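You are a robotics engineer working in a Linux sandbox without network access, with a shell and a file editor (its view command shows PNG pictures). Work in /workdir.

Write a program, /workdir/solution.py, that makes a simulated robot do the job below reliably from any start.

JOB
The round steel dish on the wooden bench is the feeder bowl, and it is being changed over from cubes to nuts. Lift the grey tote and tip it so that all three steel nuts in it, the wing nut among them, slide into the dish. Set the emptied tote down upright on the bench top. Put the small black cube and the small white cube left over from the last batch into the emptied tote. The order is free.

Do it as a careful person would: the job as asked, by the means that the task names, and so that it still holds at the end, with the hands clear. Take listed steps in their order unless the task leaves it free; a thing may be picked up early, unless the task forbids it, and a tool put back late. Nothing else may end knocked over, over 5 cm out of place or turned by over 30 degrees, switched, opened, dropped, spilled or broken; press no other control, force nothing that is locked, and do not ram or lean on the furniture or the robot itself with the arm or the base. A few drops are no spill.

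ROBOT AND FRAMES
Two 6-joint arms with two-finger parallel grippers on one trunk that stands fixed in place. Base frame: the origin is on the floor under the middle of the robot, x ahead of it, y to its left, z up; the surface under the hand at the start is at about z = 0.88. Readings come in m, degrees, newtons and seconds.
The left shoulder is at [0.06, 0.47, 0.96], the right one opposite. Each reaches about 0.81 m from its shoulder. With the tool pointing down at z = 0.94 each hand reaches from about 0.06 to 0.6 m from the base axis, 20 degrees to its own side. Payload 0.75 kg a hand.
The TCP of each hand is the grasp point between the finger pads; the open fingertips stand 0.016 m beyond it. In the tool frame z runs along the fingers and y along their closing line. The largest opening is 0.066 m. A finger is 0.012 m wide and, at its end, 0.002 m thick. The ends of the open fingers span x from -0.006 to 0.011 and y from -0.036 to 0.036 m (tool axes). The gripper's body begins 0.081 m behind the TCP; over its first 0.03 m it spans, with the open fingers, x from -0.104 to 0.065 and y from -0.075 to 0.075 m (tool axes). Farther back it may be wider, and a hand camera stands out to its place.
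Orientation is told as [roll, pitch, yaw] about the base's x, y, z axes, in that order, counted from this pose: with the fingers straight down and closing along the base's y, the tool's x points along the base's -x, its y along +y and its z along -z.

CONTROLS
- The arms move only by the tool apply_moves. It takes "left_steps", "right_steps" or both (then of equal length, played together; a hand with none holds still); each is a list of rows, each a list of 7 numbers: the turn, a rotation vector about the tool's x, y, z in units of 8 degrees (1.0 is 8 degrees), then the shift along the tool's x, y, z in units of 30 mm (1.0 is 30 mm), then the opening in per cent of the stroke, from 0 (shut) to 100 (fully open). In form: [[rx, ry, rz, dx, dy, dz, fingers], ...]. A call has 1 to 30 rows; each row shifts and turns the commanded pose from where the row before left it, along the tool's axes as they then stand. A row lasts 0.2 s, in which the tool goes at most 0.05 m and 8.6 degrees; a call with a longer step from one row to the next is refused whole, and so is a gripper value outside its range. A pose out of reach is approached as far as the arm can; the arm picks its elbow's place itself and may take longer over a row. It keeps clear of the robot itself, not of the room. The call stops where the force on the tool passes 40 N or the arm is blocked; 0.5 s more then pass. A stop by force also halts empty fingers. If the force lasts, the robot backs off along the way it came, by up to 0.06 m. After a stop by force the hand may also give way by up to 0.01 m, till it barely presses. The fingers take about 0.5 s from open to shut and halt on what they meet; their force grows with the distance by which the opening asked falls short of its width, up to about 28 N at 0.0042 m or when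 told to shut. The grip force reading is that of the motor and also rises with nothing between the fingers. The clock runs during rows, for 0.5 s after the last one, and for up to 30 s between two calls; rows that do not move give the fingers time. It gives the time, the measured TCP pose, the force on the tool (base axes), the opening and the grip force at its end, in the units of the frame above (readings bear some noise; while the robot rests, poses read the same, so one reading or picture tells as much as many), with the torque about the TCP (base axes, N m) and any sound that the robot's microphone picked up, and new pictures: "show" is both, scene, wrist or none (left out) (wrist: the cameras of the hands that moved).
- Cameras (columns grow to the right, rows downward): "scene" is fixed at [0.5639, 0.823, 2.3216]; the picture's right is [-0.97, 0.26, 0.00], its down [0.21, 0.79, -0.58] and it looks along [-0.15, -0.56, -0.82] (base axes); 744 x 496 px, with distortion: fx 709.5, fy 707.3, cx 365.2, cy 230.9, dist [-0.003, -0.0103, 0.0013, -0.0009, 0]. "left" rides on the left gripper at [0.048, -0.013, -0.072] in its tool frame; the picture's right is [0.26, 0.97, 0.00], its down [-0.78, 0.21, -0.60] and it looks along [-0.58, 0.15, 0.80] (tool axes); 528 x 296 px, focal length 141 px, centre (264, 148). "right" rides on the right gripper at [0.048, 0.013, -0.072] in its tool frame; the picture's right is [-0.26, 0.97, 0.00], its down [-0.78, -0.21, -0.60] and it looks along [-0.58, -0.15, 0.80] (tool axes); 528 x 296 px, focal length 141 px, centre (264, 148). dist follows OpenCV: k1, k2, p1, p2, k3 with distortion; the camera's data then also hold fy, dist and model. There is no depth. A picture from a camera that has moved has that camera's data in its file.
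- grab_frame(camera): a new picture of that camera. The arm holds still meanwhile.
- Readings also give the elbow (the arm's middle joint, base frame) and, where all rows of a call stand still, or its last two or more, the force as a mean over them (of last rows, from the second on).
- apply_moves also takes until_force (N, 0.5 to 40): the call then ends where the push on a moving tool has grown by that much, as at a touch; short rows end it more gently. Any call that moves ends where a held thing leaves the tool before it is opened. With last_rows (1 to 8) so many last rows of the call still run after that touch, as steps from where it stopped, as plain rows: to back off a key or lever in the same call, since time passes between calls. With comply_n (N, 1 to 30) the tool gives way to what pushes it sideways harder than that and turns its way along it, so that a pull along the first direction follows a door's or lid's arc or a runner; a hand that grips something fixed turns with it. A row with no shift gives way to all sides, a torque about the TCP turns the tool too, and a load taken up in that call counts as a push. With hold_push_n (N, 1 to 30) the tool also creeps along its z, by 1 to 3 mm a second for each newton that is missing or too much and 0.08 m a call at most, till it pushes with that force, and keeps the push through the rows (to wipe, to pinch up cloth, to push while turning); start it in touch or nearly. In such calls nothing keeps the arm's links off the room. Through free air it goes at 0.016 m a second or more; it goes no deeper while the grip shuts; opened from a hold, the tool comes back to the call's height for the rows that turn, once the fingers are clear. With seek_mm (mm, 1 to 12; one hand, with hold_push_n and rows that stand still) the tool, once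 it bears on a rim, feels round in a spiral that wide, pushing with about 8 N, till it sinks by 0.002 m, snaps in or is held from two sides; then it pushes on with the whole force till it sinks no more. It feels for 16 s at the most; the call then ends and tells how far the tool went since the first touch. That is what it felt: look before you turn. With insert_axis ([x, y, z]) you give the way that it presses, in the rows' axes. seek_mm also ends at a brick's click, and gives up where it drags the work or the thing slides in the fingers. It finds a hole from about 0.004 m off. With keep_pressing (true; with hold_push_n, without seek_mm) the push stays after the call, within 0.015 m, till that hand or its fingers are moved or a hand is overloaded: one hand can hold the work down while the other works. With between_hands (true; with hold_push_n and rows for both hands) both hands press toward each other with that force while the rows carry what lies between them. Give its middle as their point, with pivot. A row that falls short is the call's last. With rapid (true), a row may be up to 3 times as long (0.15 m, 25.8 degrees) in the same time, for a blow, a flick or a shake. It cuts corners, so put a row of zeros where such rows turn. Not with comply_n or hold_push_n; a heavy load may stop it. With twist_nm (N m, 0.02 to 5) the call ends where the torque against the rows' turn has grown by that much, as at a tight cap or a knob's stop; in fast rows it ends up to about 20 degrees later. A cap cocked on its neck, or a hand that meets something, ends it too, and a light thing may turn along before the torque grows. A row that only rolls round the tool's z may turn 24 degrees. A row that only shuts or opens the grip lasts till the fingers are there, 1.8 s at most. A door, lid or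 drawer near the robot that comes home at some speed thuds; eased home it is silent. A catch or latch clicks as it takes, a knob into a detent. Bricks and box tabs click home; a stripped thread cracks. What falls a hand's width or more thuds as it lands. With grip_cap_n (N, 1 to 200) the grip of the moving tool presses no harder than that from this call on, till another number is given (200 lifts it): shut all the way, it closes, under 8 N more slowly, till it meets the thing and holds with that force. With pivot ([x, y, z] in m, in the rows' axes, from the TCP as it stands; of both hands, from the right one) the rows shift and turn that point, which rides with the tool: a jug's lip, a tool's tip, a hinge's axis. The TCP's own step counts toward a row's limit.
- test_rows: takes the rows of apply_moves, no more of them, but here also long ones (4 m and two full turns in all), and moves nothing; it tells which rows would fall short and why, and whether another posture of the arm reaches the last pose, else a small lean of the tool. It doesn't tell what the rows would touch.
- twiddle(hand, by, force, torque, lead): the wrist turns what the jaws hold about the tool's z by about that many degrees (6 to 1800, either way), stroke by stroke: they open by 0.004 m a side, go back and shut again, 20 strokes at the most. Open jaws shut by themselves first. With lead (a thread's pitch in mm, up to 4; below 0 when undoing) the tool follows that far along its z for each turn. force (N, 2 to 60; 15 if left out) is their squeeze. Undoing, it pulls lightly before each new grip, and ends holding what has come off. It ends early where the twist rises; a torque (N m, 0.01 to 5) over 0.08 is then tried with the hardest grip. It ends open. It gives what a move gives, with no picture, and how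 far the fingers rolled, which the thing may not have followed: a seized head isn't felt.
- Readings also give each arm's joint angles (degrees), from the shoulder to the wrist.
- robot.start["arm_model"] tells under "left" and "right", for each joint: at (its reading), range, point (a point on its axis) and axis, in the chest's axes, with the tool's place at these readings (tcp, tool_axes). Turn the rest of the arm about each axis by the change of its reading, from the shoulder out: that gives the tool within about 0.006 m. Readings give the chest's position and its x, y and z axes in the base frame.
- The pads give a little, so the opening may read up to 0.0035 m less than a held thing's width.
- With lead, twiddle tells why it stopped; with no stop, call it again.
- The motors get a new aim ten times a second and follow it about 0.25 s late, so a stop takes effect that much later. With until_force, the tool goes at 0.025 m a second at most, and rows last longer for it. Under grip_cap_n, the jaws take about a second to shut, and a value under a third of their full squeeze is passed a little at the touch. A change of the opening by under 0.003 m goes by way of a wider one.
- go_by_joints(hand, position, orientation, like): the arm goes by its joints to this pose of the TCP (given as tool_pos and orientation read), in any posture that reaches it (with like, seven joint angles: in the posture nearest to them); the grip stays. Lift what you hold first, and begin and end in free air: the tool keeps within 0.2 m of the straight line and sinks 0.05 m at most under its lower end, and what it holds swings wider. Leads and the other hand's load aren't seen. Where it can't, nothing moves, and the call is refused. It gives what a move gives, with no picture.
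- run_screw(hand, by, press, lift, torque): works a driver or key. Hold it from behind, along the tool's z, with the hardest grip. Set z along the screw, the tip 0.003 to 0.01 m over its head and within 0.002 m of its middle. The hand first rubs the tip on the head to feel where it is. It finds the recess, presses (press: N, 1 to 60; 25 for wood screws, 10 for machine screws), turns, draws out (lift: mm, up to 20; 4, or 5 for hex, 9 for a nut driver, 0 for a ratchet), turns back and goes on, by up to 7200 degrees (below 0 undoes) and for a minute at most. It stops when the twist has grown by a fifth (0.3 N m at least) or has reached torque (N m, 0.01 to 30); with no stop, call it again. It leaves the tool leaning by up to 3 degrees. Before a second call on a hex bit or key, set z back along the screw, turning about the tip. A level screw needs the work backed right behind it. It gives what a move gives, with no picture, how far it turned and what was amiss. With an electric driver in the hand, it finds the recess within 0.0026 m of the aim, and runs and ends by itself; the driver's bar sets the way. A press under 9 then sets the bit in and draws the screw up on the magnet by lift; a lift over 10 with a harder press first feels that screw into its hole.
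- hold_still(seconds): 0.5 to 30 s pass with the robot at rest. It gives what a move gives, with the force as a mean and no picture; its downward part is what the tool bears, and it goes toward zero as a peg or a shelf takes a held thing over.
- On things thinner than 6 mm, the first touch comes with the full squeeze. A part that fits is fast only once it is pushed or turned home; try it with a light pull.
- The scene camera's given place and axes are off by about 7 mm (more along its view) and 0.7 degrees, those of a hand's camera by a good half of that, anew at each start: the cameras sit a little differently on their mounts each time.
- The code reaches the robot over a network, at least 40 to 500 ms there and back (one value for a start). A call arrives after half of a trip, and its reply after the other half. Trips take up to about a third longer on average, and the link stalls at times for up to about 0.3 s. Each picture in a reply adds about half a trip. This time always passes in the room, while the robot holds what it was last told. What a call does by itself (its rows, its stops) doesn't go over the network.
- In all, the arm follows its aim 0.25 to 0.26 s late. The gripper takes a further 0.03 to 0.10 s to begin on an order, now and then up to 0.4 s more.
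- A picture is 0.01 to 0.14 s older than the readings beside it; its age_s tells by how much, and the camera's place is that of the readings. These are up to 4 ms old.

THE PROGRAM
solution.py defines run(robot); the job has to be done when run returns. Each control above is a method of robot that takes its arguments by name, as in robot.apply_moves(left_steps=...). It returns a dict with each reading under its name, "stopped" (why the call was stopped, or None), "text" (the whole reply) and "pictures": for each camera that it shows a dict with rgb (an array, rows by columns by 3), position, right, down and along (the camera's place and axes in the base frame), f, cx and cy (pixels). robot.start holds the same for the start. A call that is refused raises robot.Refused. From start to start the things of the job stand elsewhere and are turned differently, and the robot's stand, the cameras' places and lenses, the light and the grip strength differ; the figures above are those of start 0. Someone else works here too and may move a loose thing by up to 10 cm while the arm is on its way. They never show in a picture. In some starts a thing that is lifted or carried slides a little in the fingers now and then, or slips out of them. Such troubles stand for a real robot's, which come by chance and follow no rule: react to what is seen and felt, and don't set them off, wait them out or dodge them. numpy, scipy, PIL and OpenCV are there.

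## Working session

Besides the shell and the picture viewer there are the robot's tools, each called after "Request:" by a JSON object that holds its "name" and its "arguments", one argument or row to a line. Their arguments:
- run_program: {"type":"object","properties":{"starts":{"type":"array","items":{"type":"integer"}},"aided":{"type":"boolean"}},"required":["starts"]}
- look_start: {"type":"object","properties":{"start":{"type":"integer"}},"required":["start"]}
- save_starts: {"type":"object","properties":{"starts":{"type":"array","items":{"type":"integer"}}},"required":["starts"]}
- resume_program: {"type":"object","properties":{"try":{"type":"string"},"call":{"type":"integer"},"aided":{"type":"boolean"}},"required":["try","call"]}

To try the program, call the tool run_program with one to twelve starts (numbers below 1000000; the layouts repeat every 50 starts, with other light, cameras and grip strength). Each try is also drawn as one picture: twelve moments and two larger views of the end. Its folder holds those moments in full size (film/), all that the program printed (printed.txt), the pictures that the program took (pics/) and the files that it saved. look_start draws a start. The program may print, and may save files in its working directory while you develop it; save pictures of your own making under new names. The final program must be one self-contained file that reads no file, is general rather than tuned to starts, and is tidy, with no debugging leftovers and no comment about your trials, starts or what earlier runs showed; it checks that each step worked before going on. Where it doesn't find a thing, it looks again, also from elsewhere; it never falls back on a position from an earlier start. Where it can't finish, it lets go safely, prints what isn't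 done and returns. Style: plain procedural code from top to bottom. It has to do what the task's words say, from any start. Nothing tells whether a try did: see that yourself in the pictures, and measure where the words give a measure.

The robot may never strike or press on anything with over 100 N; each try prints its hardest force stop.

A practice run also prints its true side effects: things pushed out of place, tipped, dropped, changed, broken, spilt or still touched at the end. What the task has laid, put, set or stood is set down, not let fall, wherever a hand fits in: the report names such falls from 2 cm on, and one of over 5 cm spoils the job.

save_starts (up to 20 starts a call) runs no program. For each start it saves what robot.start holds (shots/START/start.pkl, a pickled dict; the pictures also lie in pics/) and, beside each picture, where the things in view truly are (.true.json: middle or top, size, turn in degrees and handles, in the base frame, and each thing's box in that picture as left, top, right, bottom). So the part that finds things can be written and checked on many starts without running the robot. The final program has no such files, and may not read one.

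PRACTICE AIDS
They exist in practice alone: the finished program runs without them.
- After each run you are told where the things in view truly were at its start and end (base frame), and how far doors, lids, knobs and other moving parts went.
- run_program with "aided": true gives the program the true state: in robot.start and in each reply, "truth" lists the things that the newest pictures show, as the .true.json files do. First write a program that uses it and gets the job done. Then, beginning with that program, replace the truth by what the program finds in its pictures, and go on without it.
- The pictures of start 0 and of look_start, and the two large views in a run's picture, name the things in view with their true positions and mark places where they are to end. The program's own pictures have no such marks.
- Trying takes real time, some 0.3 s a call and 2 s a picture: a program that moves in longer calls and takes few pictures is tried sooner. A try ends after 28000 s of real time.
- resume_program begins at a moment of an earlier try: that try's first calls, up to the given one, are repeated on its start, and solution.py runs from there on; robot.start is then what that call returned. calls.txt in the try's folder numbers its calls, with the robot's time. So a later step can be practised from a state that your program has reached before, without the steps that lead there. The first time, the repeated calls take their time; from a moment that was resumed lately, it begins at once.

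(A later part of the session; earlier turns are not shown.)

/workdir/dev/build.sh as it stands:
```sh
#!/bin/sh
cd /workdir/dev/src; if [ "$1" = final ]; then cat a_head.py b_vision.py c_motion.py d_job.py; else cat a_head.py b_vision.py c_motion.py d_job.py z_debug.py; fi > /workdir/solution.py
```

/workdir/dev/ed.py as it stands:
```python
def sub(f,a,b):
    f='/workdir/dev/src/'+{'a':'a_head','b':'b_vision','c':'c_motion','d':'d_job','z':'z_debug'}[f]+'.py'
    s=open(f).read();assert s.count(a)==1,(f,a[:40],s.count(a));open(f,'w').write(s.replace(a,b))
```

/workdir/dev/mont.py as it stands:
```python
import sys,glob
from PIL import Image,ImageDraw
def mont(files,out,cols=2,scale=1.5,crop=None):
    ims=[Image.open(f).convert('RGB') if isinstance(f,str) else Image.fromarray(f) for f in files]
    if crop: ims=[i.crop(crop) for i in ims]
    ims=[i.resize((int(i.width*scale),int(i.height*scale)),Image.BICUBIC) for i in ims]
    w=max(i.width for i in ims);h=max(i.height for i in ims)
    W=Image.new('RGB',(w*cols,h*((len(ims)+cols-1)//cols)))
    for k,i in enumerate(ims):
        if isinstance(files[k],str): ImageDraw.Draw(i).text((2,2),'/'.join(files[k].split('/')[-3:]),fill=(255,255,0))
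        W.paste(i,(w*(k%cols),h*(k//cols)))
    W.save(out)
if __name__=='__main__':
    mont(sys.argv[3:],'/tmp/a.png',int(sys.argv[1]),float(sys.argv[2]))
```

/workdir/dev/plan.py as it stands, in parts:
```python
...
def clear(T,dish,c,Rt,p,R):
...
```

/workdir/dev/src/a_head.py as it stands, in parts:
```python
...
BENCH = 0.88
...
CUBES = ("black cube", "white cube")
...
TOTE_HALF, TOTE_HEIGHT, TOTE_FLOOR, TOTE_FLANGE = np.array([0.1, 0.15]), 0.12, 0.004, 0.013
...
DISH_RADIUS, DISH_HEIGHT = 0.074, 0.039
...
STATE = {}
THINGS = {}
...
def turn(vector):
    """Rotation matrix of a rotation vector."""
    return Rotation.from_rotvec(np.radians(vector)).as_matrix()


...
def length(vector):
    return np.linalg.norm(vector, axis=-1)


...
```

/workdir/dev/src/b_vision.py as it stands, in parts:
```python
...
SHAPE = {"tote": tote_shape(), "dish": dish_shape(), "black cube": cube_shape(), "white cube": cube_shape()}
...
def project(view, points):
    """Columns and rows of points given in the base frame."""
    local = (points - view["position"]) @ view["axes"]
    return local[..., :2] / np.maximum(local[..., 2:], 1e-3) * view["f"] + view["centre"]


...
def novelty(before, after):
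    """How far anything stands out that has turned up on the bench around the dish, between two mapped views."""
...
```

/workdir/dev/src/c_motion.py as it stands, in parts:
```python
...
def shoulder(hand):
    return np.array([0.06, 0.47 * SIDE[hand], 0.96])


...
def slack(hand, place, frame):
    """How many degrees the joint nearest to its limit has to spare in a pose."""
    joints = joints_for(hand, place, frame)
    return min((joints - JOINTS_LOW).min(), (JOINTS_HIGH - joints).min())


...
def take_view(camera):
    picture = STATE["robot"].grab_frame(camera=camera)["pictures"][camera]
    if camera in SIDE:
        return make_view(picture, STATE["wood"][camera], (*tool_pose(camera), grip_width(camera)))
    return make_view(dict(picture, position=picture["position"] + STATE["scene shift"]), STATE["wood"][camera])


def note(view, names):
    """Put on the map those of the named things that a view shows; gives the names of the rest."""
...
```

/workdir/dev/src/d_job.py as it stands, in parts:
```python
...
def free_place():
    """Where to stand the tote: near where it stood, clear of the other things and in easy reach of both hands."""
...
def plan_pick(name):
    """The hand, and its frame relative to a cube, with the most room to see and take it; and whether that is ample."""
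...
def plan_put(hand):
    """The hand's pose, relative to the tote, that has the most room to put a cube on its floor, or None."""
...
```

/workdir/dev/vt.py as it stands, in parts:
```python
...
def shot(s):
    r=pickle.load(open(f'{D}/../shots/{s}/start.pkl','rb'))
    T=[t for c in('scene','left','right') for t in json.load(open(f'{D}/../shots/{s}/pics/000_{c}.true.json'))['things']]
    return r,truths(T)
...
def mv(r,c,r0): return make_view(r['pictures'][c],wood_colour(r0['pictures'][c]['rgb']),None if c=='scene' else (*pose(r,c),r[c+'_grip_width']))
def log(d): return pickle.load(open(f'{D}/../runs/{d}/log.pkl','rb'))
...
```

View /workdir/runs/022_start1114/film.png

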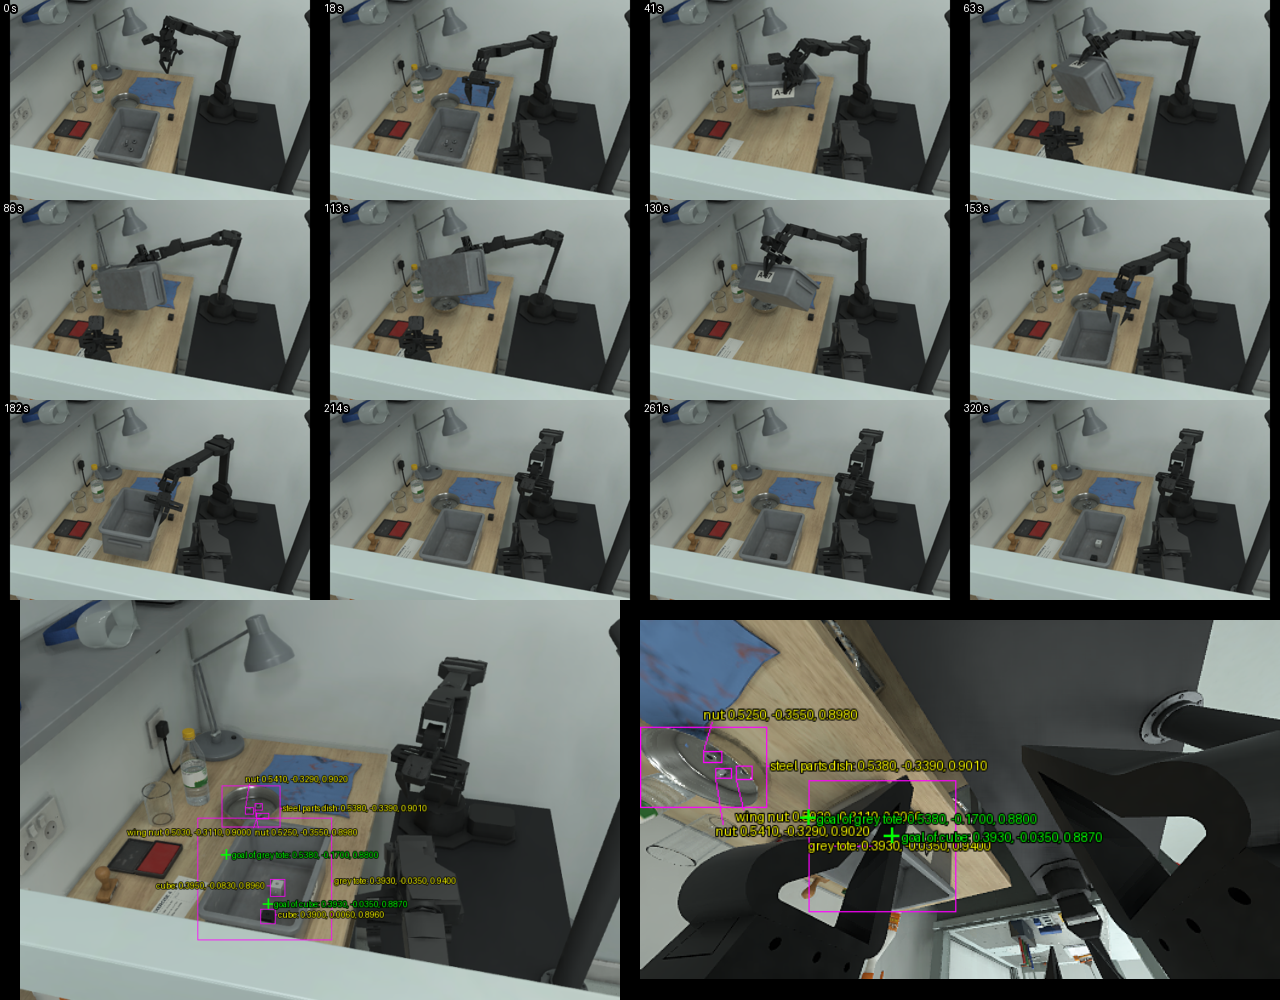

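Request:
{"name": "run_program", "arguments": {
  "starts": [1106,1120,1121,1122,1124,1125,1126,1127,1129,1130,1131,1132]
}}

```text
start 1106: the program ran to its end; ended at 247 s after 159 calls; force stops 0; side effects: none; picture: runs/023_start1106/film.png
truly, at the start (base frame, m): grey tote middle [0.42, 0.0, 0.94], turned -90.0 degrees; steel parts dish middle [0.549, -0.3, 0.903], turned -148.0 degrees; nut middle [0.42, 0.0, 0.888], turned -90.0 degrees; wing nut middle [0.45, -0.025, 0.894], turned -90.0 degrees; nut middle [0.42, -0.05, 0.888], turned -90.0 degrees; side bench top top [0.538, -0.12, 0.88], turned -90.0 degrees; cube middle [0.262, -0.243, 0.892], turned 148.0 degrees; cube middle [0.505, 0.198, 0.892], turned 43.0 degrees; pen middle [0.318, 0.744, 0.961], turned -93.0 degrees; pen middle [0.318, 0.786, 0.961], turned -88.0 degrees; cube middle [0.226, 0.746, 0.897], turned -89.0 degrees; spray bottle trigger middle [0.682, 0.352, 1.105], turned to -0.0 degrees (shut 0.0, open 20.0); worn pen middle [0.318, 0.828, 0.961], turned -96.0 degrees; cube middle [0.226, 0.788, 0.897], turned -91.0 degrees; microfibre cloth middle [0.433, -0.463, 0.883], its own corners [[0.286, -0.33, 0.883], [0.297, -0.59, 0.883], [0.563, -0.586, 0.883], [0.552, -0.327, 0.881]], 100% lying open; lid middle [0.7, -0.32, 1.09], turned -90.0 degrees
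truly, at the end (base frame, m): grey tote middle [0.397, -0.011, 0.94], turned -91.0 degrees; steel parts dish middle [0.549, -0.3, 0.903], turned -148.0 degrees; nut middle [0.548, -0.306, 0.904], turned 114.0 degrees; wing nut middle [0.509, -0.308, 0.902], turned 78.0 degrees; nut middle [0.532, -0.296, 0.9], turned -161.0 degrees; side bench top top [0.538, -0.12, 0.88], turned -90.0 degrees; cube middle [0.398, 0.027, 0.896], turned 178.0 degrees; cube middle [0.402, -0.06, 0.896], turned -1.0 degrees
truly, parts that move: spray bottle trigger turns from 0 (shut) to 20 (open) degrees: -0 at the start, -0 to -0 on the way, -0 at the end; second socket switch turns from -7 (shut) to 7 (open) degrees: 7 at the start, 7 to 7 on the way, 7 at the end; socket switch turns from -7 (shut) to 7 (open) degrees: -7 at the start, -7 to -7 on the way, -7 at the end
Done: tote emptied and set down
Done: nuts seen in the dish and none beside it
Done: black cube put into the tote
Done: white cube put into the tote
Done: hands clear

start 1120: the program ran to its end; ended at 373 s after 246 calls; force stops 0; side effects: none; picture: runs/023_start1120/film.png
truly, at the start (base frame, m): grey tote middle [0.47, 0.0, 0.94], turned -90.0 degrees; steel parts dish middle [0.563, -0.288, 0.901], turned 53.0 degrees; wing nut middle [0.5, -0.025, 0.894], turned -90.0 degrees; nut middle [0.47, -0.05, 0.888], turned -90.0 degrees; side bench top top [0.588, -0.12, 0.88], turned -90.0 degrees; cube middle [0.295, -0.182, 0.892], turned -39.0 degrees; cube middle [0.383, 0.203, 0.892], turned 32.0 degrees; pen middle [0.368, 0.744, 0.961], turned -93.0 degrees; pen middle [0.368, 0.786, 0.961], turned -88.0 degrees; cube middle [0.276, 0.746, 0.897], turned -89.0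 degrees; worn pen middle [0.368, 0.828, 0.961], turned -96.0 degrees; cube middle [0.276, 0.788, 0.897], turned -91.0 degrees; wand switch middle [0.168, 0.773, 0.903], slid to 0.0 (shut 0.0, open 0.008); loop wand middle [0.168, 0.807, 0.89], turned 90.0 degrees; cube pallet middle [0.255, 0.788, 0.886], turned -90.0 degrees; microfibre cloth middle [0.483, -0.463, 0.883], its own corners [[0.336, -0.33, 0.883], [0.347, -0.59, 0.883], [0.613, -0.586, 0.883], [0.602, -0.327, 0.885]], 100% lying open
truly, at the end (base frame, m): grey tote middle [0.447, -0.023, 0.94], turned -90.0 degrees; steel parts dish middle [0.563, -0.288, 0.901], turned 53.0 degrees; nut middle [0.585, -0.335, 0.898], turned 18.0 degrees; wing nut middle [0.529, -0.277, 0.9], turned -49.0 degrees; nut middle [0.612, -0.3, 0.898], turned 57.0 degrees; cube middle [0.451, 0.015, 0.896], turned 85.0 degrees; cube middle [0.446, -0.066, 0.896], turned 4.0 degrees
truly, parts that move: wand switch slides from 0 (shut) to 8 (open) mm: 0 at the start, 0 to 0 on the way, 0 at the end; left side bench drawer slides from 0 (shut) to 385 (open) mm: 0 at the start, 0 to 0 on the way, 0 at the end; spray bottle trigger turns from 0 (shut) to 20 (open) degrees: -0 at the start, -0 to -0 on the way, -0 at the end; right side bench drawer slides from 0 (shut) to 385 (open) mm: 0 at the start, 0 to 0 on the way, 0 at the end; second socket switch turns from -7 (shut) to 7 (open) degrees: 7 at the start, 7 to 7 on the way, 7 at the end; socket switch turns from -7 (shut) to 7 (open) degrees: -7 at the start, -7 to -7 on the way, -7 at the end
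Setback: the left hand can't reach [ 0.46 -0.08  0.91].
Setback: the left hand can't reach [ 0.46 -0.08  0.91].
Done: tote emptied and set down
Done: nuts seen in the dish and none beside it
Done: black cube put into the tote
Done: white cube put into the tote
Done: hands clear

start 1121: the program ran to its end; ended at 233 s after 164 calls; force stops 0; side effects: none; picture: runs/023_start1121/film.png
truly, at the start (base frame, m): grey tote middle [0.42, 0.0, 0.94], turned -90.0 degrees; steel parts dish middle [0.466, -0.324, 0.904], turned 4.0 degrees; nut middle [0.42, 0.0, 0.888], turned -90.0 degrees; wing nut middle [0.45, -0.025, 0.894], turned -90.0 degrees; nut middle [0.42, -0.05, 0.888], turned -90.0 degrees; side bench top top [0.538, -0.12, 0.88], turned -90.0 degrees; cube middle [0.241, -0.291, 0.892], turned 53.0 degrees; cube middle [0.423, 0.198, 0.892], turned -123.0 degrees; pen middle [0.318, 0.744, 0.961], turned -93.0 degrees; pen middle [0.318, 0.786, 0.961], turned -88.0 degrees; cube middle [0.226, 0.746, 0.897], turned -89.0 degrees; spray bottle trigger middle [0.682, 0.352, 1.105], turned to -0.0 degrees (shut 0.0, open 20.0); worn pen middle [0.318, 0.828, 0.961], turned -96.0 degrees; cube middle [0.226, 0.788, 0.897], turned -91.0 degrees; cube pallet middle [0.205, 0.788, 0.886], turned -90.0 degrees; pen rack middle [0.318, 0.828, 0.914], turned -90.0 degrees
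truly, at the end (base frame, m): grey tote middle [0.4, -0.009, 0.94], turned -90.0 degrees; steel parts dish middle [0.466, -0.324, 0.904], turned 4.0 degrees; nut middle [0.429, -0.3, 0.899], turned -22.0 degrees; wing nut middle [0.433, -0.35, 0.905], turned 166.0 degrees; nut middle [0.472, -0.36, 0.903], turned -165.0 degrees; cube middle [0.397, 0.041, 0.896], turned -177.0 degrees; cube middle [0.405, -0.053, 0.896], turned -88.0 degrees
truly, parts that move: spray bottle trigger turns from 0 (shut) to 20 (open) degrees: -0 at the start, -0 to -0 on the way, -0 at the end; right side bench drawer slides from 0 (shut) to 385 (open) mm: 0 at the start, 0 to 0 on the way, 0 at the end; socket switch turns from -7 (shut) to 7 (open) degrees: -7 at the start, -7 to -7 on the way, -7 at the end; second socket switch turns from -7 (shut) to 7 (open) degrees: 7 at the start, 7 to 7 on the way, 7 at the end
Done: tote emptied and set down
Done: nuts seen in the dish and none beside it
Done: black cube put into the tote
Done: white cube put into the tote
Done: hands clear

start 1122: the program ran to its end; ended at 221 s after 162 calls; force stops 0; side effects: none; picture: runs/023_start1122/film.png
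truly, at the start (base frame, m): grey tote middle [0.47, -0.05, 0.94], turned -90.0 degrees; steel parts dish middle [0.594, -0.32, 0.901], turned 34.0 degrees; nut middle [0.47, -0.05, 0.888], turned -90.0 degrees; wing nut middle [0.5, -0.075, 0.894], turned -90.0 degrees; nut middle [0.47, -0.1, 0.888], turned -90.0 degrees; side bench top top [0.588, -0.17, 0.88], turned -90.0 degrees; cube middle [0.422, -0.324, 0.892], turned -149.0 degrees; cube middle [0.491, 0.137, 0.892], turned -141.0 degrees; pen middle [0.368, 0.694, 0.961], turned -93.0 degrees; pen middle [0.368, 0.736, 0.961], turned -88.0 degrees; cube middle [0.276, 0.696, 0.897], turned -89.0 degrees; worn pen middle [0.368, 0.778, 0.961], turned -96.0 degrees; cube middle [0.276, 0.738, 0.897], turned -91.0 degrees; wand switch middle [0.168, 0.723, 0.903], slid to 0.0 (shut 0.0, open 0.008); cube pallet middle [0.255, 0.738, 0.886], turned -90.0 degrees; loop wand middle [0.168, 0.757, 0.89], turned 90.0 degrees
truly, at the end (base frame, m): grey tote middle [0.404, -0.063, 0.94], turned -91.0 degrees; steel parts dish middle [0.594, -0.32, 0.901], turned 34.0 degrees; nut middle [0.553, -0.336, 0.902], turned -107.0 degrees; wing nut middle [0.6, -0.361, 0.899], turned -111.0 degrees; nut middle [0.595, -0.276, 0.898], turned -141.0 degrees; side bench top top [0.588, -0.17, 0.88], turned -90.0 degrees; cube middle [0.409, -0.016, 0.896], turned -2.0 degrees; cube middle [0.402, -0.094, 0.896], turned 179.0 degrees
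truly, parts that move: wand switch slides from 0 (shut) to 8 (open) mm: 0 at the start, 0 to 0 on the way, 0 at the end; second socket switch turns from -7 (shut) to 7 (open) degrees: 7 at the start, 7 to 7 on the way, 7 at the end; socket switch turns from -7 (shut) to 7 (open) degrees: -7 at the start, -7 to -7 on the way, -7 at the end; spray bottle trigger turns from 0 (shut) to 20 (open) degrees: -0 at the start, -0 to -0 on the way, -0 at the end; right side bench drawer slides from 0 (shut) to 385 (open) mm: 0 at the start, 0 to 0 on the way, 0 at the end
Done: tote emptied and set down
Done: nuts seen in the dish and none beside it
Done: black cube put into the tote
Done: white cube put into the tote
Done: hands clear

start 1124: the program ran to its end; ended at 319 s after 198 calls; force stops 0; side effects: none; picture: runs/023_start1124/film.png
truly, at the start (base frame, m): grey tote middle [0.42, 0.0, 0.94], turned -90.0 degrees; steel parts dish middle [0.504, -0.265, 0.901], turned 98.0 degrees; nut middle [0.42, 0.0, 0.888], turned -90.0 degrees; wing nut middle [0.45, -0.025, 0.894], turned -90.0 degrees; nut middle [0.42, -0.05, 0.888], turned -90.0 degrees; cube middle [0.267, -0.301, 0.892], turned 171.0 degrees; cube middle [0.345, 0.182, 0.892], turned 145.0 degrees; pen middle [0.318, 0.744, 0.961], turned -93.0 degrees; pen middle [0.318, 0.786, 0.961], turned -88.0 degrees; cube middle [0.226, 0.746, 0.897], turned -89.0 degrees; spray bottle trigger middle [0.682, 0.352, 1.105], turned to -0.0 degrees (shut 0.0, open 20.0); worn pen middle [0.318, 0.828, 0.961], turned -96.0 degrees; cube middle [0.226, 0.788, 0.897], turned -91.0 degrees; cube pallet middle [0.205, 0.788, 0.886], turned -90.0 degrees; pen rack middle [0.318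, 0.828, 0.914], turned -90.0 degrees; microfibre cloth middle [0.433, -0.463, 0.883], its own corners [[0.286, -0.33, 0.883], [0.297, -0.59, 0.883], [0.563, -0.586, 0.883], [0.552, -0.327, 0.886]], 100% lying open
truly, at the end (base frame, m): grey tote middle [0.422, -0.006, 0.94], turned -90.0 degrees; steel parts dish middle [0.504, -0.265, 0.901], turned 98.0 degrees; nut middle [0.505, -0.268, 0.898], turned -130.0 degrees; wing nut middle [0.472, -0.271, 0.904], turned 132.0 degrees; nut middle [0.493, -0.233, 0.898], turned -104.0 degrees; cube middle [0.421, 0.037, 0.896], turned 179.0 degrees; cube middle [0.428, -0.055, 0.896], turned -178.0 degrees
truly, parts that move: spray bottle trigger turns from 0 (shut) to 20 (open) degrees: -0 at the start, -0 to -0 on the way, -0 at the end; right side bench drawer slides from 0 (shut) to 385 (open) mm: 0 at the start, 0 to 0 on the way, 0 at the end; left side bench drawer slides from 0 (shut) to 385 (open) mm: 0 at the start, 0 to 0 on the way, 0 at the end; second socket switch turns from -7 (shut) to 7 (open) degrees: 7 at the start, 7 to 7 on the way, 7 at the end; socket switch turns from -7 (shut) to 7 (open) degrees: -7 at the start, -7 to -7 on the way, -7 at the end
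Done: tote emptied and set down
Done: nuts seen in the dish and none beside it
Done: black cube put into the tote
Done: white cube put into the tote
Done: hands clear

start 1125: the program ran to its end; ended at 270 s after 161 calls; force stops 0; side effects: none; picture: runs/023_start1125/film.png
truly, at the start (base frame, m): grey tote middle [0.42, 0.0, 0.94], turned -90.0 degrees; steel parts dish middle [0.531, -0.264, 0.901], turned -96.0 degrees; nut middle [0.42, 0.0, 0.888], turned -90.0 degrees; wing nut middle [0.45, -0.025, 0.894], turned -90.0 degrees; nut middle [0.42, -0.05, 0.888], turned -90.0 degrees; cube middle [0.309, -0.227, 0.892], turned -75.0 degrees; cube middle [0.487, 0.205, 0.892], turned 113.0 degrees; pen middle [0.318, 0.744, 0.961], turned -93.0 degrees; pen middle [0.318, 0.786, 0.961], turned -88.0 degrees; cube middle [0.226, 0.746, 0.897], turned -89.0 degrees; spray bottle trigger middle [0.682, 0.352, 1.105], turned to -0.0 degrees (shut 0.0, open 20.0); worn pen middle [0.318, 0.828, 0.961], turned -96.0 degrees; lid middle [0.7, -0.32, 1.09], turned -90.0 degrees; microfibre cloth middle [0.433, -0.463, 0.883], its own corners [[0.286, -0.33, 0.883], [0.297, -0.59, 0.883], [0.563, -0.586, 0.883], [0.552, -0.327, 0.886]], 100% lying open; cube middle [0.226, 0.788, 0.897], turned -91.0 degrees; cube pallet middle [0.205, 0.788, 0.886], turned -90.0 degrees
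truly, at the end (base frame, m): grey tote middle [0.42, 0.004, 0.94], turned -91.0 degrees; steel parts dish middle [0.531, -0.264, 0.901], turned -96.0 degrees; nut middle [0.584, -0.265, 0.898], turned -160.0 degrees; wing nut middle [0.508, -0.283, 0.904], turned -146.0 degrees; nut middle [0.499, -0.251, 0.902], turned -17.0 degrees; cube middle [0.418, 0.042, 0.896], turned -91.0 degrees; cube middle [0.424, -0.037, 0.896], turned 90.0 degrees
truly, parts that move: spray bottle trigger turns from 0 (shut) to 20 (open) degrees: -0 at the start, -0 to -0 on the way, -0 at the end; second socket switch turns from -7 (shut) to 7 (open) degrees: 7 at the start, 7 to 7 on the way, 7 at the end; socket switch turns from -7 (shut) to 7 (open) degrees: -7 at the start, -7 to -7 on the way, -7 at the end
Done: tote emptied and set down
Done: nuts seen in the dish and none beside it
Done: black cube put into the tote
Done: white cube put into the tote
Done: hands clear

start 1126: the program ran to its end; ended at 316 s after 175 calls; force stops 0; side effects: none; picture: runs/023_start1126/film.png
truly, at the start (base frame, m): grey tote middle [0.47, 0.0, 0.94], turned -90.0 degrees; steel parts dish middle [0.599, -0.288, 0.902], turned 50.0 degrees; nut middle [0.47, 0.0, 0.888], turned -90.0 degrees; wing nut middle [0.5, -0.025, 0.894], turned -90.0 degrees; nut middle [0.47, -0.05, 0.888], turned -90.0 degrees; side bench top top [0.588, -0.12, 0.88], turned -90.0 degrees; cube middle [0.334, -0.217, 0.892], turned -143.0 degrees; cube middle [0.538, 0.204, 0.892], turned 15.0 degrees; pen middle [0.368, 0.744, 0.961], turned -93.0 degrees; pen middle [0.368, 0.786, 0.961], turned -88.0 degrees; cube middle [0.276, 0.746, 0.897], turned -89.0 degrees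; worn pen middle [0.368, 0.828, 0.961], turned -96.0 degrees; cube middle [0.276, 0.788, 0.897], turned -91.0 degrees; wand switch middle [0.168, 0.773, 0.903], slid to 0.0 (shut 0.0, open 0.008); cube pallet middle [0.255, 0.788, 0.886], turned -90.0 degrees; loop wand middle [0.168, 0.807, 0.89], turned 90.0 degrees
truly, at the end (base frame, m): grey tote middle [0.427, 0.008, 0.94], turned -88.0 degrees; steel parts dish middle [0.599, -0.288, 0.902], turned 50.0 degrees; nut middle [0.611, -0.339, 0.904], turned -72.0 degrees; wing nut middle [0.562, -0.288, 0.904], turned 59.0 degrees; nut middle [0.589, -0.272, 0.903], turned 151.0 degrees; side bench top top [0.588, -0.12, 0.88], turned -90.0 degrees; cube middle [0.423, 0.044, 0.896], turned -180.0 degrees; cube middle [0.425, -0.045, 0.896], turned 1.0 degrees
truly, parts that move: wand switch slides from 0 (shut) to 8 (open) mm: 0 at the start, 0 to 0 on the way, 0 at the end; second socket switch turns from -7 (shut) to 7 (open) degrees: 7 at the start, 7 to 7 on the way, 7 at the end; spray bottle trigger turns from 0 (shut) to 20 (open) degrees: -0 at the start, -0 to -0 on the way, -0 at the end; left side bench drawer slides from 0 (shut) to 385 (open) mm: 0 at the start, 0 to 0 on the way, 0 at the end; socket switch turns from -7 (shut) to 7 (open) degrees: -7 at the start, -7 to -7 on the way, -7 at the end
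Setback: the tote had to be moved first.
Done: tote emptied and set down
Done: nuts seen in the dish and none beside it
Done: black cube put into the tote
Done: white cube put into the tote
Done: hands clear

start 1127: the program ran to its end; ended at 259 s after 164 calls; force stops 0; side effects: none; picture: runs/023_start1127/film.png
truly, at the start (base frame, m): grey tote middle [0.42, 0.05, 0.94], turned -90.0 degrees; steel parts dish middle [0.507, -0.235, 0.901], turned -34.0 degrees; nut middle [0.42, 0.05, 0.888], turned -90.0 degrees; wing nut middle [0.45, 0.025, 0.894], turned -90.0 degrees; nut middle [0.42, 0.0, 0.888], turned -90.0 degrees; side bench top top [0.538, -0.07, 0.88], turned -90.0 degrees; cube middle [0.365, -0.216, 0.892], turned 155.0 degrees; cube middle [0.525, 0.268, 0.892], turned -155.0 degrees; microfibre cloth middle [0.433, -0.413, 0.883], its own corners [[0.286, -0.28, 0.883], [0.297, -0.54, 0.883], [0.563, -0.536, 0.883], [0.552, -0.277, 0.886]], 100% lying open; pen middle [0.318, 0.794, 0.961], turned -93.0 degrees; spray bottle trigger middle [0.682, 0.402, 1.105], turned to -0.0 degrees (shut 0.0, open 20.0); pen middle [0.318, 0.836, 0.961], turned -88.0 degrees; cube middle [0.226, 0.796, 0.897], turned -89.0 degrees; desk lamp middle [0.656, -0.51, 1.108], turned -110.0 degrees
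truly, at the end (base frame, m): grey tote middle [0.389, 0.049, 0.94], turned -90.0 degrees; steel parts dish middle [0.507, -0.235, 0.901], turned -34.0 degrees; nut middle [0.504, -0.24, 0.901], turned -156.0 degrees; wing nut middle [0.488, -0.251, 0.899], turned 73.0 degrees; nut middle [0.511, -0.219, 0.902], turned 178.0 degrees; side bench top top [0.538, -0.07, 0.88], turned -90.0 degrees; cube middle [0.387, 0.098, 0.896], turned -89.0 degrees; cube middle [0.388, 0.018, 0.896], turned -178.0 degrees; microfibre cloth middle [0.433, -0.413, 0.883], its own corners [[0.286, -0.28, 0.883], [0.297, -0.54, 0.883], [0.563, -0.536, 0.883], [0.552, -0.277, 0.886]], 100% lying open
truly, parts that move: spray bottle trigger turns from 0 (shut) to 20 (open) degrees: -0 at the start, -0 to -0 on the way, -0 at the end; socket switch turns from -7 (shut) to 7 (open) degrees: -7 at the start, -7 to -7 on the way, -7 at the end; second socket switch turns from -7 (shut) to 7 (open) degrees: 7 at the start, 7 to 7 on the way, 7 at the end
Done: tote emptied and set down
Done: nuts seen in the dish and none beside it
Done: black cube put into the tote
Done: white cube put into the tote
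Done: hands clear

start 1129: the program ran to its end; ended at 246 s after 157 calls; force stops 0; side effects: none; picture: runs/023_start1129/film.png
truly, at the start (base frame, m): grey tote middle [0.42, 0.05, 0.94], turned -90.0 degrees; steel parts dish middle [0.524, -0.232, 0.901], turned -71.0 degrees; nut middle [0.42, 0.05, 0.888], turned -90.0 degrees; wing nut middle [0.45, 0.025, 0.894], turned -90.0 degrees; nut middle [0.42, 0.0, 0.888], turned -90.0 degrees; side bench top top [0.538, -0.07, 0.88], turned -90.0 degrees; cube middle [0.321, -0.248, 0.892], turned -105.0 degrees; cube middle [0.405, 0.339, 0.892], turned -105.0 degrees
truly, at the end (base frame, m): grey tote middle [0.392, 0.053, 0.94], turned -90.0 degrees; steel parts dish middle [0.524, -0.232, 0.901], turned -71.0 degrees; nut middle [0.471, -0.227, 0.902], turned -170.0 degrees; wing nut middle [0.55, -0.267, 0.899], turned -113.0 degrees; nut middle [0.514, -0.207, 0.898], turned 16.0 degrees; side bench top top [0.538, -0.07, 0.88], turned -90.0 degrees; cube middle [0.395, 0.093, 0.896], turned -91.0 degrees; cube middle [0.391, 0.006, 0.896], turned -91.0 degrees; microfibre cloth middle [0.433, -0.413, 0.883], its own corners [[0.286, -0.28, 0.883], [0.297, -0.54, 0.883], [0.563, -0.536, 0.883], [0.552, -0.277, 0.886]], 100% lying open
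truly, parts that move: spray bottle trigger turns from 0 (shut) to 20 (open) degrees: -0 at the start, -0 to -0 on the way, -0 at the end; second socket switch turns from -7 (shut) to 7 (open) degrees: 7 at the start, 7 to 7 on the way, 7 at the end
Done: tote emptied and set down
Done: nuts seen in the dish and none beside it
Done: black cube put into the tote
Done: white cube put into the tote
Done: hands clear

start 1130: the program ran to its end; ended at 291 s after 166 calls; force stops 0; side effects: none; picture: runs/023_start1130/film.png
truly, at the start (base frame, m): grey tote middle [0.47, -0.05, 0.94], turned -90.0 degrees; steel parts dish middle [0.582, -0.343, 0.902], turned -151.0 degrees; nut middle [0.47, -0.05, 0.888], turned -90.0 degrees; wing nut middle [0.5, -0.075, 0.894], turned -90.0 degrees; nut middle [0.47, -0.1, 0.888], turned -90.0 degrees; side bench top top [0.588, -0.17, 0.88], turned -90.0 degrees; cube middle [0.291, -0.23, 0.892], turned 92.0 degrees; cube middle [0.512, 0.157, 0.892], turned -14.0 degrees; pen middle [0.368, 0.694, 0.961], turned -93.0 degrees; pen middle [0.368, 0.736, 0.961], turned -88.0 degrees; cube middle [0.276, 0.696, 0.897], turned -89.0 degrees; worn pen middle [0.368, 0.778, 0.961], turned -96.0 degrees; cube middle [0.276, 0.738, 0.897], turned -91.0 degrees; wand switch middle [0.168, 0.723, 0.903], slid to 0.0 (shut 0.0, open 0.008); cube pallet middle [0.255, 0.738, 0.886], turned -90.0 degrees; loop wand middle [0.168, 0.757, 0.89], turned 90.0 degrees
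truly, at the end (base frame, m): grey tote middle [0.412, -0.041, 0.94], turned -91.0 degrees; steel parts dish middle [0.582, -0.343, 0.902], turned -151.0 degrees; nut middle [0.543, -0.325, 0.898], turned 10.0 degrees; wing nut middle [0.583, -0.347, 0.901], turned 123.0 degrees; nut middle [0.559, -0.311, 0.898], turned -155.0 degrees; side bench top top [0.588, -0.17, 0.88], turned -90.0 degrees; cube middle [0.409, 0.006, 0.896], turned 86.0 degrees; cube middle [0.408, -0.088, 0.896], turned 0.0 degrees
truly, parts that move: wand switch slides from 0 (shut) to 8 (open) mm: 0 at the start, 0 to 0 on the way, 0 at the end; second socket switch turns from -7 (shut) to 7 (open) degrees: 7 at the start, 7 to 7 on the way, 7 at the end; spray bottle trigger turns from 0 (shut) to 20 (open) degrees: -0 at the start, -0 to -0 on the way, -0 at the end; socket switch turns from -7 (shut) to 7 (open) degrees: -7 at the start, -7 to -7 on the way, -7 at the end
Done: tote emptied and set down
Done: nuts seen in the dish and none beside it
Done: black cube put into the tote
Done: white cube put into the tote
Done: hands clear

start 1131: the program ran to its end; ended at 264 s after 174 calls; force stops 0; side effects: none; picture: runs/023_start1131/film.png
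truly, at the start (base frame, m): grey tote middle [0.42, -0.05, 0.94], turned -90.0 degrees; steel parts dish middle [0.484, -0.323, 0.901], turned -80.0 degrees; nut middle [0.42, -0.05, 0.888], turned -90.0 degrees; wing nut middle [0.45, -0.075, 0.894], turned -90.0 degrees; nut middle [0.42, -0.1, 0.888], turned -90.0 degrees; cube middle [0.264, -0.289, 0.892], turned 176.0 degrees; cube middle [0.464, 0.174, 0.892], turned 89.0 degrees; pen middle [0.318, 0.694, 0.961], turned -93.0 degrees; pen middle [0.318, 0.736, 0.961], turned -88.0 degrees; cube middle [0.226, 0.696, 0.897], turned -89.0 degrees; worn pen middle [0.318, 0.778, 0.961], turned -96.0 degrees; cube middle [0.226, 0.738, 0.897], turned -91.0 degrees; pen rack middle [0.318, 0.778, 0.914], turned -90.0 degrees; pen middle [0.318, 0.82, 0.961], turned -86.0 degrees; cube pallet middle [0.205, 0.738, 0.886], turned -90.0 degrees; wand switch middle [0.118, 0.723, 0.903], slid to 0.0 (shut 0.0, open 0.008)
truly, at the end (base frame, m): grey tote middle [0.395, -0.044, 0.94], turned -91.0 degrees; steel parts dish middle [0.484, -0.323, 0.901], turned -80.0 degrees; nut middle [0.463, -0.349, 0.902], turned 52.0 degrees; wing nut middle [0.451, -0.358, 0.9], turned 110.0 degrees; nut middle [0.5, -0.371, 0.898], turned 137.0 degrees; cube middle [0.405, 0.004, 0.896], turned -2.0 degrees; cube middle [0.387, -0.092, 0.896], turned 88.0 degrees
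truly, parts that move: wand switch slides from 0 (shut) to 8 (open) mm: 0 at the start, 0 to 0 on the way, 0 at the end; spray bottle trigger turns from 0 (shut) to 20 (open) degrees: -0 at the start, -0 to -0 on the way, -0 at the end; second socket switch turns from -7 (shut) to 7 (open) degrees: 7 at the start, 7 to 7 on the way, 7 at the end; socket switch turns from -7 (shut) to 7 (open) degrees: -7 at the start, -7 to -7 on the way, -7 at the end
Done: tote emptied and set down
Done: nuts seen in the dish and none beside it
Done: black cube put into the tote
Done: white cube put into the tote
Done: hands clear

start 1132: the program ran to its end; ended at 229 s after 165 calls; force stops 0; side effects: none; picture: runs/023_start1132/film.png
truly, at the start (base frame, m): grey tote middle [0.42, 0.0, 0.94], turned -90.0 degrees; steel parts dish middle [0.468, -0.263, 0.901], turned 67.0 degrees; nut middle [0.42, 0.0, 0.888], turned -90.0 degrees; wing nut middle [0.45, -0.025, 0.894], turned -90.0 degrees; nut middle [0.42, -0.05, 0.888], turned -90.0 degrees; side bench top top [0.538, -0.12, 0.88], turned -90.0 degrees; cube middle [0.313, -0.293, 0.892], turned -12.0 degrees; cube middle [0.514, 0.245, 0.892], turned -166.0 degrees; pen middle [0.318, 0.744, 0.961], turned -93.0 degrees; pen middle [0.318, 0.786, 0.961], turned -88.0 degrees; cube middle [0.226, 0.746, 0.897], turned -89.0 degrees; spray bottle trigger middle [0.682, 0.352, 1.105], turned to -0.0 degrees (shut 0.0, open 20.0); worn pen middle [0.318, 0.828, 0.961], turned -96.0 degrees; cube middle [0.226, 0.788, 0.897], turned -91.0 degrees; cube pallet middle [0.205, 0.788, 0.886], turned -90.0 degrees; pen rack middle [0.318, 0.828, 0.914], turned -90.0 degrees
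truly, at the end (base frame, m): grey tote middle [0.423, 0.011, 0.94], turned -91.0 degrees; steel parts dish middle [0.468, -0.263, 0.901], turned 67.0 degrees; nut middle [0.477, -0.279, 0.902], turned -49.0 degrees; wing nut middle [0.462, -0.287, 0.899], turned 114.0 degrees; nut middle [0.459, -0.263, 0.901], turned 116.0 degrees; side bench top top [0.538, -0.12, 0.88], turned -90.0 degrees; cube middle [0.429, 0.052, 0.896], turned -3.0 degrees; cube middle [0.428, -0.031, 0.896], turned 179.0 degrees
truly, parts that move: spray bottle trigger turns from 0 (shut) to 20 (open) degrees: -0 at the start, -0 to -0 on the way, -0 at the end; second socket switch turns from -7 (shut) to 7 (open) degrees: 7 at the start, 7 to 7 on the way, 7 at the end
Done: tote emptied and set down
Done: nuts seen in the dish and none beside it
Done: black cube put into the tote
Done: white cube put into the tote
Done: hands clear
```

```bash
cd /workdir/dev; python3 sm.py 023
```

```text
== 023_start1106 glint [0.051] clutter [2093.0] nov [0.04] dish 0.53
== 023_start1120 glint [0.053] clutter [2191.0] nov [0.027] dish 0.43
   !!SETBACK in move the left hand can't reach [ 0.46 -0.08  0.91]
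== 023_start1121 glint [0.064] clutter [2194.0] nov [0.102] dish 0.6
== 023_start1122 glint [0.053] clutter [1995.0] nov [0.033] dish 0.63
== 023_start1124 glint [0.065] clutter [1980.0] nov [0.017] dish 0.63
== 023_start1125 glint [0.061] clutter [2015.0] nov [0.029] dish 0.58
== 023_start1126 glint [0.066] clutter [1766.0] nov [0.032] dish 0.59
== 023_start1127 glint [0.06] clutter [1840.0] nov [0.02] dish 0.56
== 023_start1129 glint [0.066] clutter [1934.0] nov [0.093] dish 0.53
== 023_start1130 glint [0.063] clutter [1871.0] nov [0.033] dish 0.58
== 023_start1131 glint [0.042] clutter [1763.0] nov [0.022] dish 0.67
== 023_start1132 glint [0.043] clutter [1782.0] nov [0.016] dish 0.62
```

```bash
cd /workdir/dev; grep -n 'pick\|put\|free\|in tote\|shift\|search tote\|SETB\|    dish' ../runs/023_start1120/out.txt | cut -c1-130 | head -48; grep -B4 -m1 SETB ../runs/023_start1120/out.txt | cut -c1-170; echo; grep -v 'search\|park' ../runs/023_start1124/out.txt | cut -c1-130 | awk '{print $1,$2}' | uniq -f1 -c | tr '\n' ';' | sed 's/  */ /g' | cut -c1-2500
```

```text
4:    search tote scene [0.45 0.45 0.41] [ 0.481 -0.046  0.884] [0 0 0]
9:    search tote wrist [0.53 0.5  0.33] [0.469 0.003 0.872] [0 0 1]
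11:    search tote wrist [0.63 0.63 0.62] [0.473 0.008 0.871] [-1  0  1]
13:    search tote scene [0.39 0.38 0.28] [ 0.49  -0.061  0.879] [ 1  0 -1]
15:    shift [-0.015  0.06   0.   ]
16:    free [-0.026 -0.005  0.   ]
28:    dish 0.64 [-31 -11  -8]
31:    dish 0.6 [ 0 -3  0]
34:    dish 0.57 [ 1 -8 -1]
37:    dish 0.66 [ 1 -3  0]
40:    dish 0.43 [ 2 -4  0]
43:    dish 0.57 [ 0 -3  1]
46:    dish 0.57 [ 2 -4  0]
49:    dish 0.6 [ 1 -2  0]
52:    dish 0.61 [ 1 -6  0]
63:    free [-0.035  0.005  0.   ]
74:    search tote wrist [0.74 0.74 0.73] [ 0.452 -0.031  0.874] [-1  0  1]
77:    search tote scene [0.47 0.45 0.45] [ 0.445 -0.005  0.888] [-2  0 -1]
82:    search tote scene [0.45 0.43 0.43] [ 0.448 -0.015  0.883] [-1  0  0]
87:    search tote wrist [0.49 0.36 0.25] [ 0.46  -0.035  0.854] [ 1  8 10]
90:    pick right [ 0.604  0.22  -0.766] True
91:    put (array([-0.   ,  0.039,  0.03 ]), array([ 0.   ,  0.574, -0.819]))
99:    put (array([-0.   ,  0.039,  0.03 ]), array([ 0.   ,  0.574, -0.819]))
101:    search tote wrist [0.74 0.74 0.74] [ 0.451 -0.032  0.873] [-1  0  2]
107:    search tote wrist [0.69 0.69 0.69] [ 0.45  -0.034  0.873] [-1  0  0]
109:    in tote black cube [0.002 0.037 0.008]
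111:    search tote scene [0.46 0.45 0.45] [ 0.446 -0.014  0.886] [-1  0  0]
115:    pick left [-0.087 -0.492 -0.866] True
116:    put (array([-0.   , -0.039,  0.03 ]), array([ 0.   , -0.574, -0.819]))
124:    put (array([-0.   , -0.039,  0.03 ]), array([ 0.   , -0.574, -0.819]))
126:    search tote wrist [0.52 0.51 0.5 ] [ 0.459 -0.032  0.866] [1 3 2]
128:!!SETBACK in move the left hand can't reach [ 0.46 -0.08  0.91]
133:    search tote scene [0.45 0.45 0.41] [ 0.447 -0.01   0.886] [ 0 -1  0]
138:    search tote wrist [0.55 0.55 0.54] [ 0.453 -0.031  0.869] [2 0 2]
141:    in tote white cube None
143:    search tote scene [0.45 0.45 0.44] [ 0.446 -0.016  0.884] [-1  0  0]
148:    search tote wrist [0.7 0.7 0.7] [ 0.451 -0.034  0.873] [-2  0  0]
151:    in tote white cube None
153:    search tote scene [0.45 0.45 0.45] [ 0.445 -0.012  0.886] [-1  0  0]
158:    search tote wrist [0.29 0.29 0.26] [0.393 0.051 0.887] [ -1   7 -86]
161:    pick left [-0.087 -0.492 -0.866] True
162:    put (array([-0.   , -0.039,  0.03 ]), array([ 0.   , -0.574, -0.819]))
170:    put (array([-0.   , -0.039,  0.03 ]), array([ 0.   , -0.574, -0.819]))
172:    search tote wrist [0.52 0.52 0.52] [ 0.459 -0.032  0.866] [1 2 2]
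174:!!SETBACK in move the left hand can't reach [ 0.46 -0.08  0.91]
179:    search tote scene [0.45 0.45 0.42] [ 0.446 -0.016  0.885] [-1  0  0]
184:    search tote wrist [0.57 0.57 0.45] [ 0.459 -0.031  0.865] [1 2 1]
187:    in tote white cube None
    put (array([-0.   , -0.039,  0.03 ]), array([ 0.   , -0.574, -0.819]))
217.6 stow_cube/stow_cube/close_in l [0.447 0.068 1.061] err [0 1 0] lead [ 0 -1  3] F 26 w 0.0252 q [ 41  33  43  12  88 -39]
    search tote wrist [0.52 0.51 0.5 ] [ 0.459 -0.032  0.866] [1 3 2]
220.0 stow_cube/stow_cube/close_in l [0.463 0.011 1.022] err [-2  1  0] lead [ 2 -1  4] F 25 w 0.0252 q [ 40  41  40  25  78 -46]
!!SETBACK in move the left hand can't reach [ 0.46 -0.08  0.91]

 1 cwd /workdir/runs/023_start1124; 7 11.4 locate; 3 42.1 take_tote/take_tote/close_in; 1 shift [-0.028; 2 55.0 take_tote/take_tote; 5 60.5 tip_tote; 2 83.2 tip_tote/watch_dish; 1 held True; 1 dish 0.75; 1 88.1 tip_tote; 1 held True; 1 dish 0.7; 1 95.7 tip_tote; 1 held True; 1 dish 0.73; 1 105.4 tip_tote; 1 held True; 1 dish 0.69; 1 108.3 tip_tote; 1 held True; 1 dish 0.63; 1 111.2 tip_tote; 1 held True; 1 dish 0.64; 1 116.3 tip_tote; 1 held True; 1 dish 0.67; 1 120.1 tip_tote; 1 held True; 1 dish 0.66; 1 123.1 tip_tote; 1 held True; 1 dish 0.71; 2 127.3 tip_tote; 4 144.0 set_tote_down; 1 free [; 1 161.1 set_tote_down; 1 held True; 1 165.1 set_tote_down; 1 lowered right; 1 177.8 set_tote_down; 2 180.4 nuts_in_dish; 1 clutter 1980; 1 185.6 look_into_tote; 1 glint 0.06480937; 1 novelty 0.0167184; 1 197.0 stow_cube/stow_cube/locate; 1 pick right; 1 put (array([-0.; 4 203.5 stow_cube/stow_cube/close_in; 1 213.0 stow_cube/stow_cube; 1 put (array([-0.; 3 217.7 stow_cube/stow_cube/close_in; 1 lowered right; 1 237.0 stow_cube/stow_cube; 1 239.9 stow_cube/stow_cube/look_into_tote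; 1 in tote; 7 249.0 stow_cube/stow_cube/locate; 1 pick left; 1 put (array([-0.; 4 281.7 stow_cube/stow_cube/close_in; 1 290.7 stow_cube/stow_cube; 1 put (array([-0.; 3 294.4 stow_cube/stow_cube/close_in; 1 lowered left; 1 312.8 stow_cube/stow_cube; 1 315.1 stow_cube/stow_cube/look_into_tote; 1 in tote;
```

```bash
cd /workdir/dev; cat > u5.py <<'E'
from vt import *
np.set_printoptions(precision=2,linewidth=250)
def margin(h,p,f):
    o=(p-shoulder(h))*[1,1,0];o/=length(o)
    return max([k for k in range(0,100,2) if slack(h,p+o*k/1000,f)>0]+[-1])
out=[]
for s in range(50):
    r,T=shot(s);THINGS.clear();STATE.update({'stowed':{},'scene shift':np.zeros(3)})
    if len(T)<4: continue
    for n,t in T.items(): THINGS[n]=np.array([*t['centre'][:2],BENCH]),turn((0 if n=='tote' else t['yaw'])*Z)
    STATE['first scene']={'map':dict(THINGS)};home=THINGS['tote'][0];THINGS['tote']=free_place();t=THINGS['tote'][0]
    o=[*(t[:2]*1000),length(t-home)*1000]
    o.append(1000*min((abs(p-t)[:2]-TOTE_HALF).max()-(DISH_RADIUS if n=='dish' else .017) for n,(p,_) in THINGS.items() if n!='tote'))
    for n in CUBES:
        h,f,ample=plan_pick(n);p=plan_put(h)
        o+=[ample,margin(h,t+p[0],p[1]) if p else -1]
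        if p: STATE['stowed'][n]=p[0]
    out.append(o)
A=np.array(out);print(len(A));print(np.percentile(A,[0,5,10,25,50,100],axis=0).round())
E
python3 u5.py > /tmp/o1 &
sleep 3; cat > /tmp/e.py <<'E'
import sys;sys.path.insert(0,'.')
from ed import sub
sub('d','home + shift - 0.01 * side * Y','home + shift - 0.04 * side * Y')
sub('c','''    if spare < 5:
''','''    if spare < 5 or slack(hand, place + 0.04 * (place - shoulder(hand)), frame) < 0:
''')
E
python3 /tmp/e.py; python3 u5.py; wait; cat /tmp/o1
```

```text
48
[[390. -50.  10.   9.   1.  38.   0.  32.]
 [390. -40.  14.  19.   1.  46.   1.  39.]
 [390. -30.  18.  22.   1.  46.   1.  43.]
 [390. -20.  20.  29.   1.  50.   1.  55.]
 [395.   0.  36.  36.   1.  66.   1.  64.]
 [430.  40.  78.  69.   1.  80.   1.  78.]]
48
[[390. -60.   0.   9.   1.  36.   0.  22.]
 [390. -46.   3.  20.   1.  38.   1.  28.]
 [390. -40.  10.  22.   1.  38.   1.  34.]
 [400. -20.  17.  31.   1.  42.   1.  42.]
 [410. -10.  25.  40.   1.  52.   1.  46.]
 [452.  40.  78.  79.   1.  88.   1.  78.]]
```

```bash
cd /workdir/dev; ./build.sh; cat > u6.py <<'E'
from vt import *
import re
def vec(l,k): return np.array(re.findall(r'\[([^\]]*)\]',l)[k].split(),float)
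R=[]
for p in sorted(glob.glob('../runs/01[3-9]*')+glob.glob('../runs/02*')):
    s=int(p.split('start')[-1]);O=open(p+'/out.txt').read().split('\n')
    if s==304: continue
    i=[k for k,l in enumerate(O) if l.startswith('    shift')]
    if not i: continue
    S=[vec(l,1) for l in O[:i[0]] if 'search tote scene' in l];Dd=[vec(l,1) for l in O[:i[0]] if 'search dish scene' in l];sh=vec(O[i[0]],0)
    t=np.array(shot(s%50)[1]['tote']['centre']);hand=S[-1]+sh
    if len(S)!=2 or not sh.any(): print('skip',p[8:],len(S),sh);continue
    R.append(np.r_[(hand-t)[:2],(S[1]-S[0])[:2],(S[0]-t)[:2],(S[0]+sh-t)[:2]]*1000)
R=np.array(R);print(len(R));print(R.mean(0).round(1),R.std(0).round(1),abs(R).max(0).round(),sep='\n')
E
python3 u6.py
```

```text
skip 013_start25 3 [-0.011 -0.004  0.   ]
skip 019_start412 2 [0. 0. 0.]
skip 020_start1010 2 [0. 0. 0.]
skip 022_start1114 2 [0. 0. 0.]
88
[ 0.3 -3.5  1.3 -1.2  2.7 -3.  -1.  -2.3]
[ 3.   6.7  3.2  2.9 10.6 11.8  2.7  7.4]
[10. 23.  9. 15. 28. 46.  8. 20.]
```

```bash
cd /workdir/dev; cat > /tmp/e.py <<'E'
import sys;sys.path.insert(0,'.')
from ed import sub
sub('c','''    if "tote" not in note(take_view("scene"), ("tote", "dish")):
        shift = (tote - THINGS["tote"][0]) * [1, 1, 0]
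        STATE["scene shift"] += shift
        THINGS.update({name: (place + shift, frame) for name, (place, frame) in THINGS.items()})
    THINGS["tote"] = np.r_[tote[:2], BENCH], THINGS["tote"][1]
''','''    note(take_view("scene"), ("tote", "dish"))
    shift = (tote - THINGS["tote"][0]) * [1, 1, 0]
    STATE["scene shift"] += shift
    THINGS.update({name: (place + shift, frame) for name, (place, frame) in THINGS.items()})
''')
E
python3 /tmp/e.py; ./build.sh
cat > u1.py <<'E'
from vt import *
ims=[]
_sh=shades
def shades(v,im,P):
    global best
    s=_sh(v,im,P);best=project(v,P[s.ravel().argmax()]);return s
import vt;vt.shades=shades
for d in sys.argv[1:]:
    L=log(d);a=[r for w,r in L if 'scene' in (r.get('pictures') or {}) and w=='locate'];V=[]
    for r in (a[0],a[-1]):
        v=mv(r,'scene',L[0][1]);note(v,SHAPE);V.append(dict(v,map=dict(THINGS)))
    print(d,novelty(*V));u,w=np.int32(best)
    ims.append(np.vstack([cv2.resize(v['rgb'][max(w-40,0):max(w-40,0)+80,u-40:u+40],None,fx=3,fy=3,interpolation=cv2.INTER_CUBIC) for v in V]))
cv2.imwrite('/tmp/a.png',np.hstack(ims)[...,::-1])
E
python3 u1.py 023_start1121 023_start1129 022_start1109 022_start1119; grep -l novelty t3*.py
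```

```text
023_start1121 0.10967273
023_start1129 0.09228855
022_start1109 0.07811317
022_start1119 0.06601216
```

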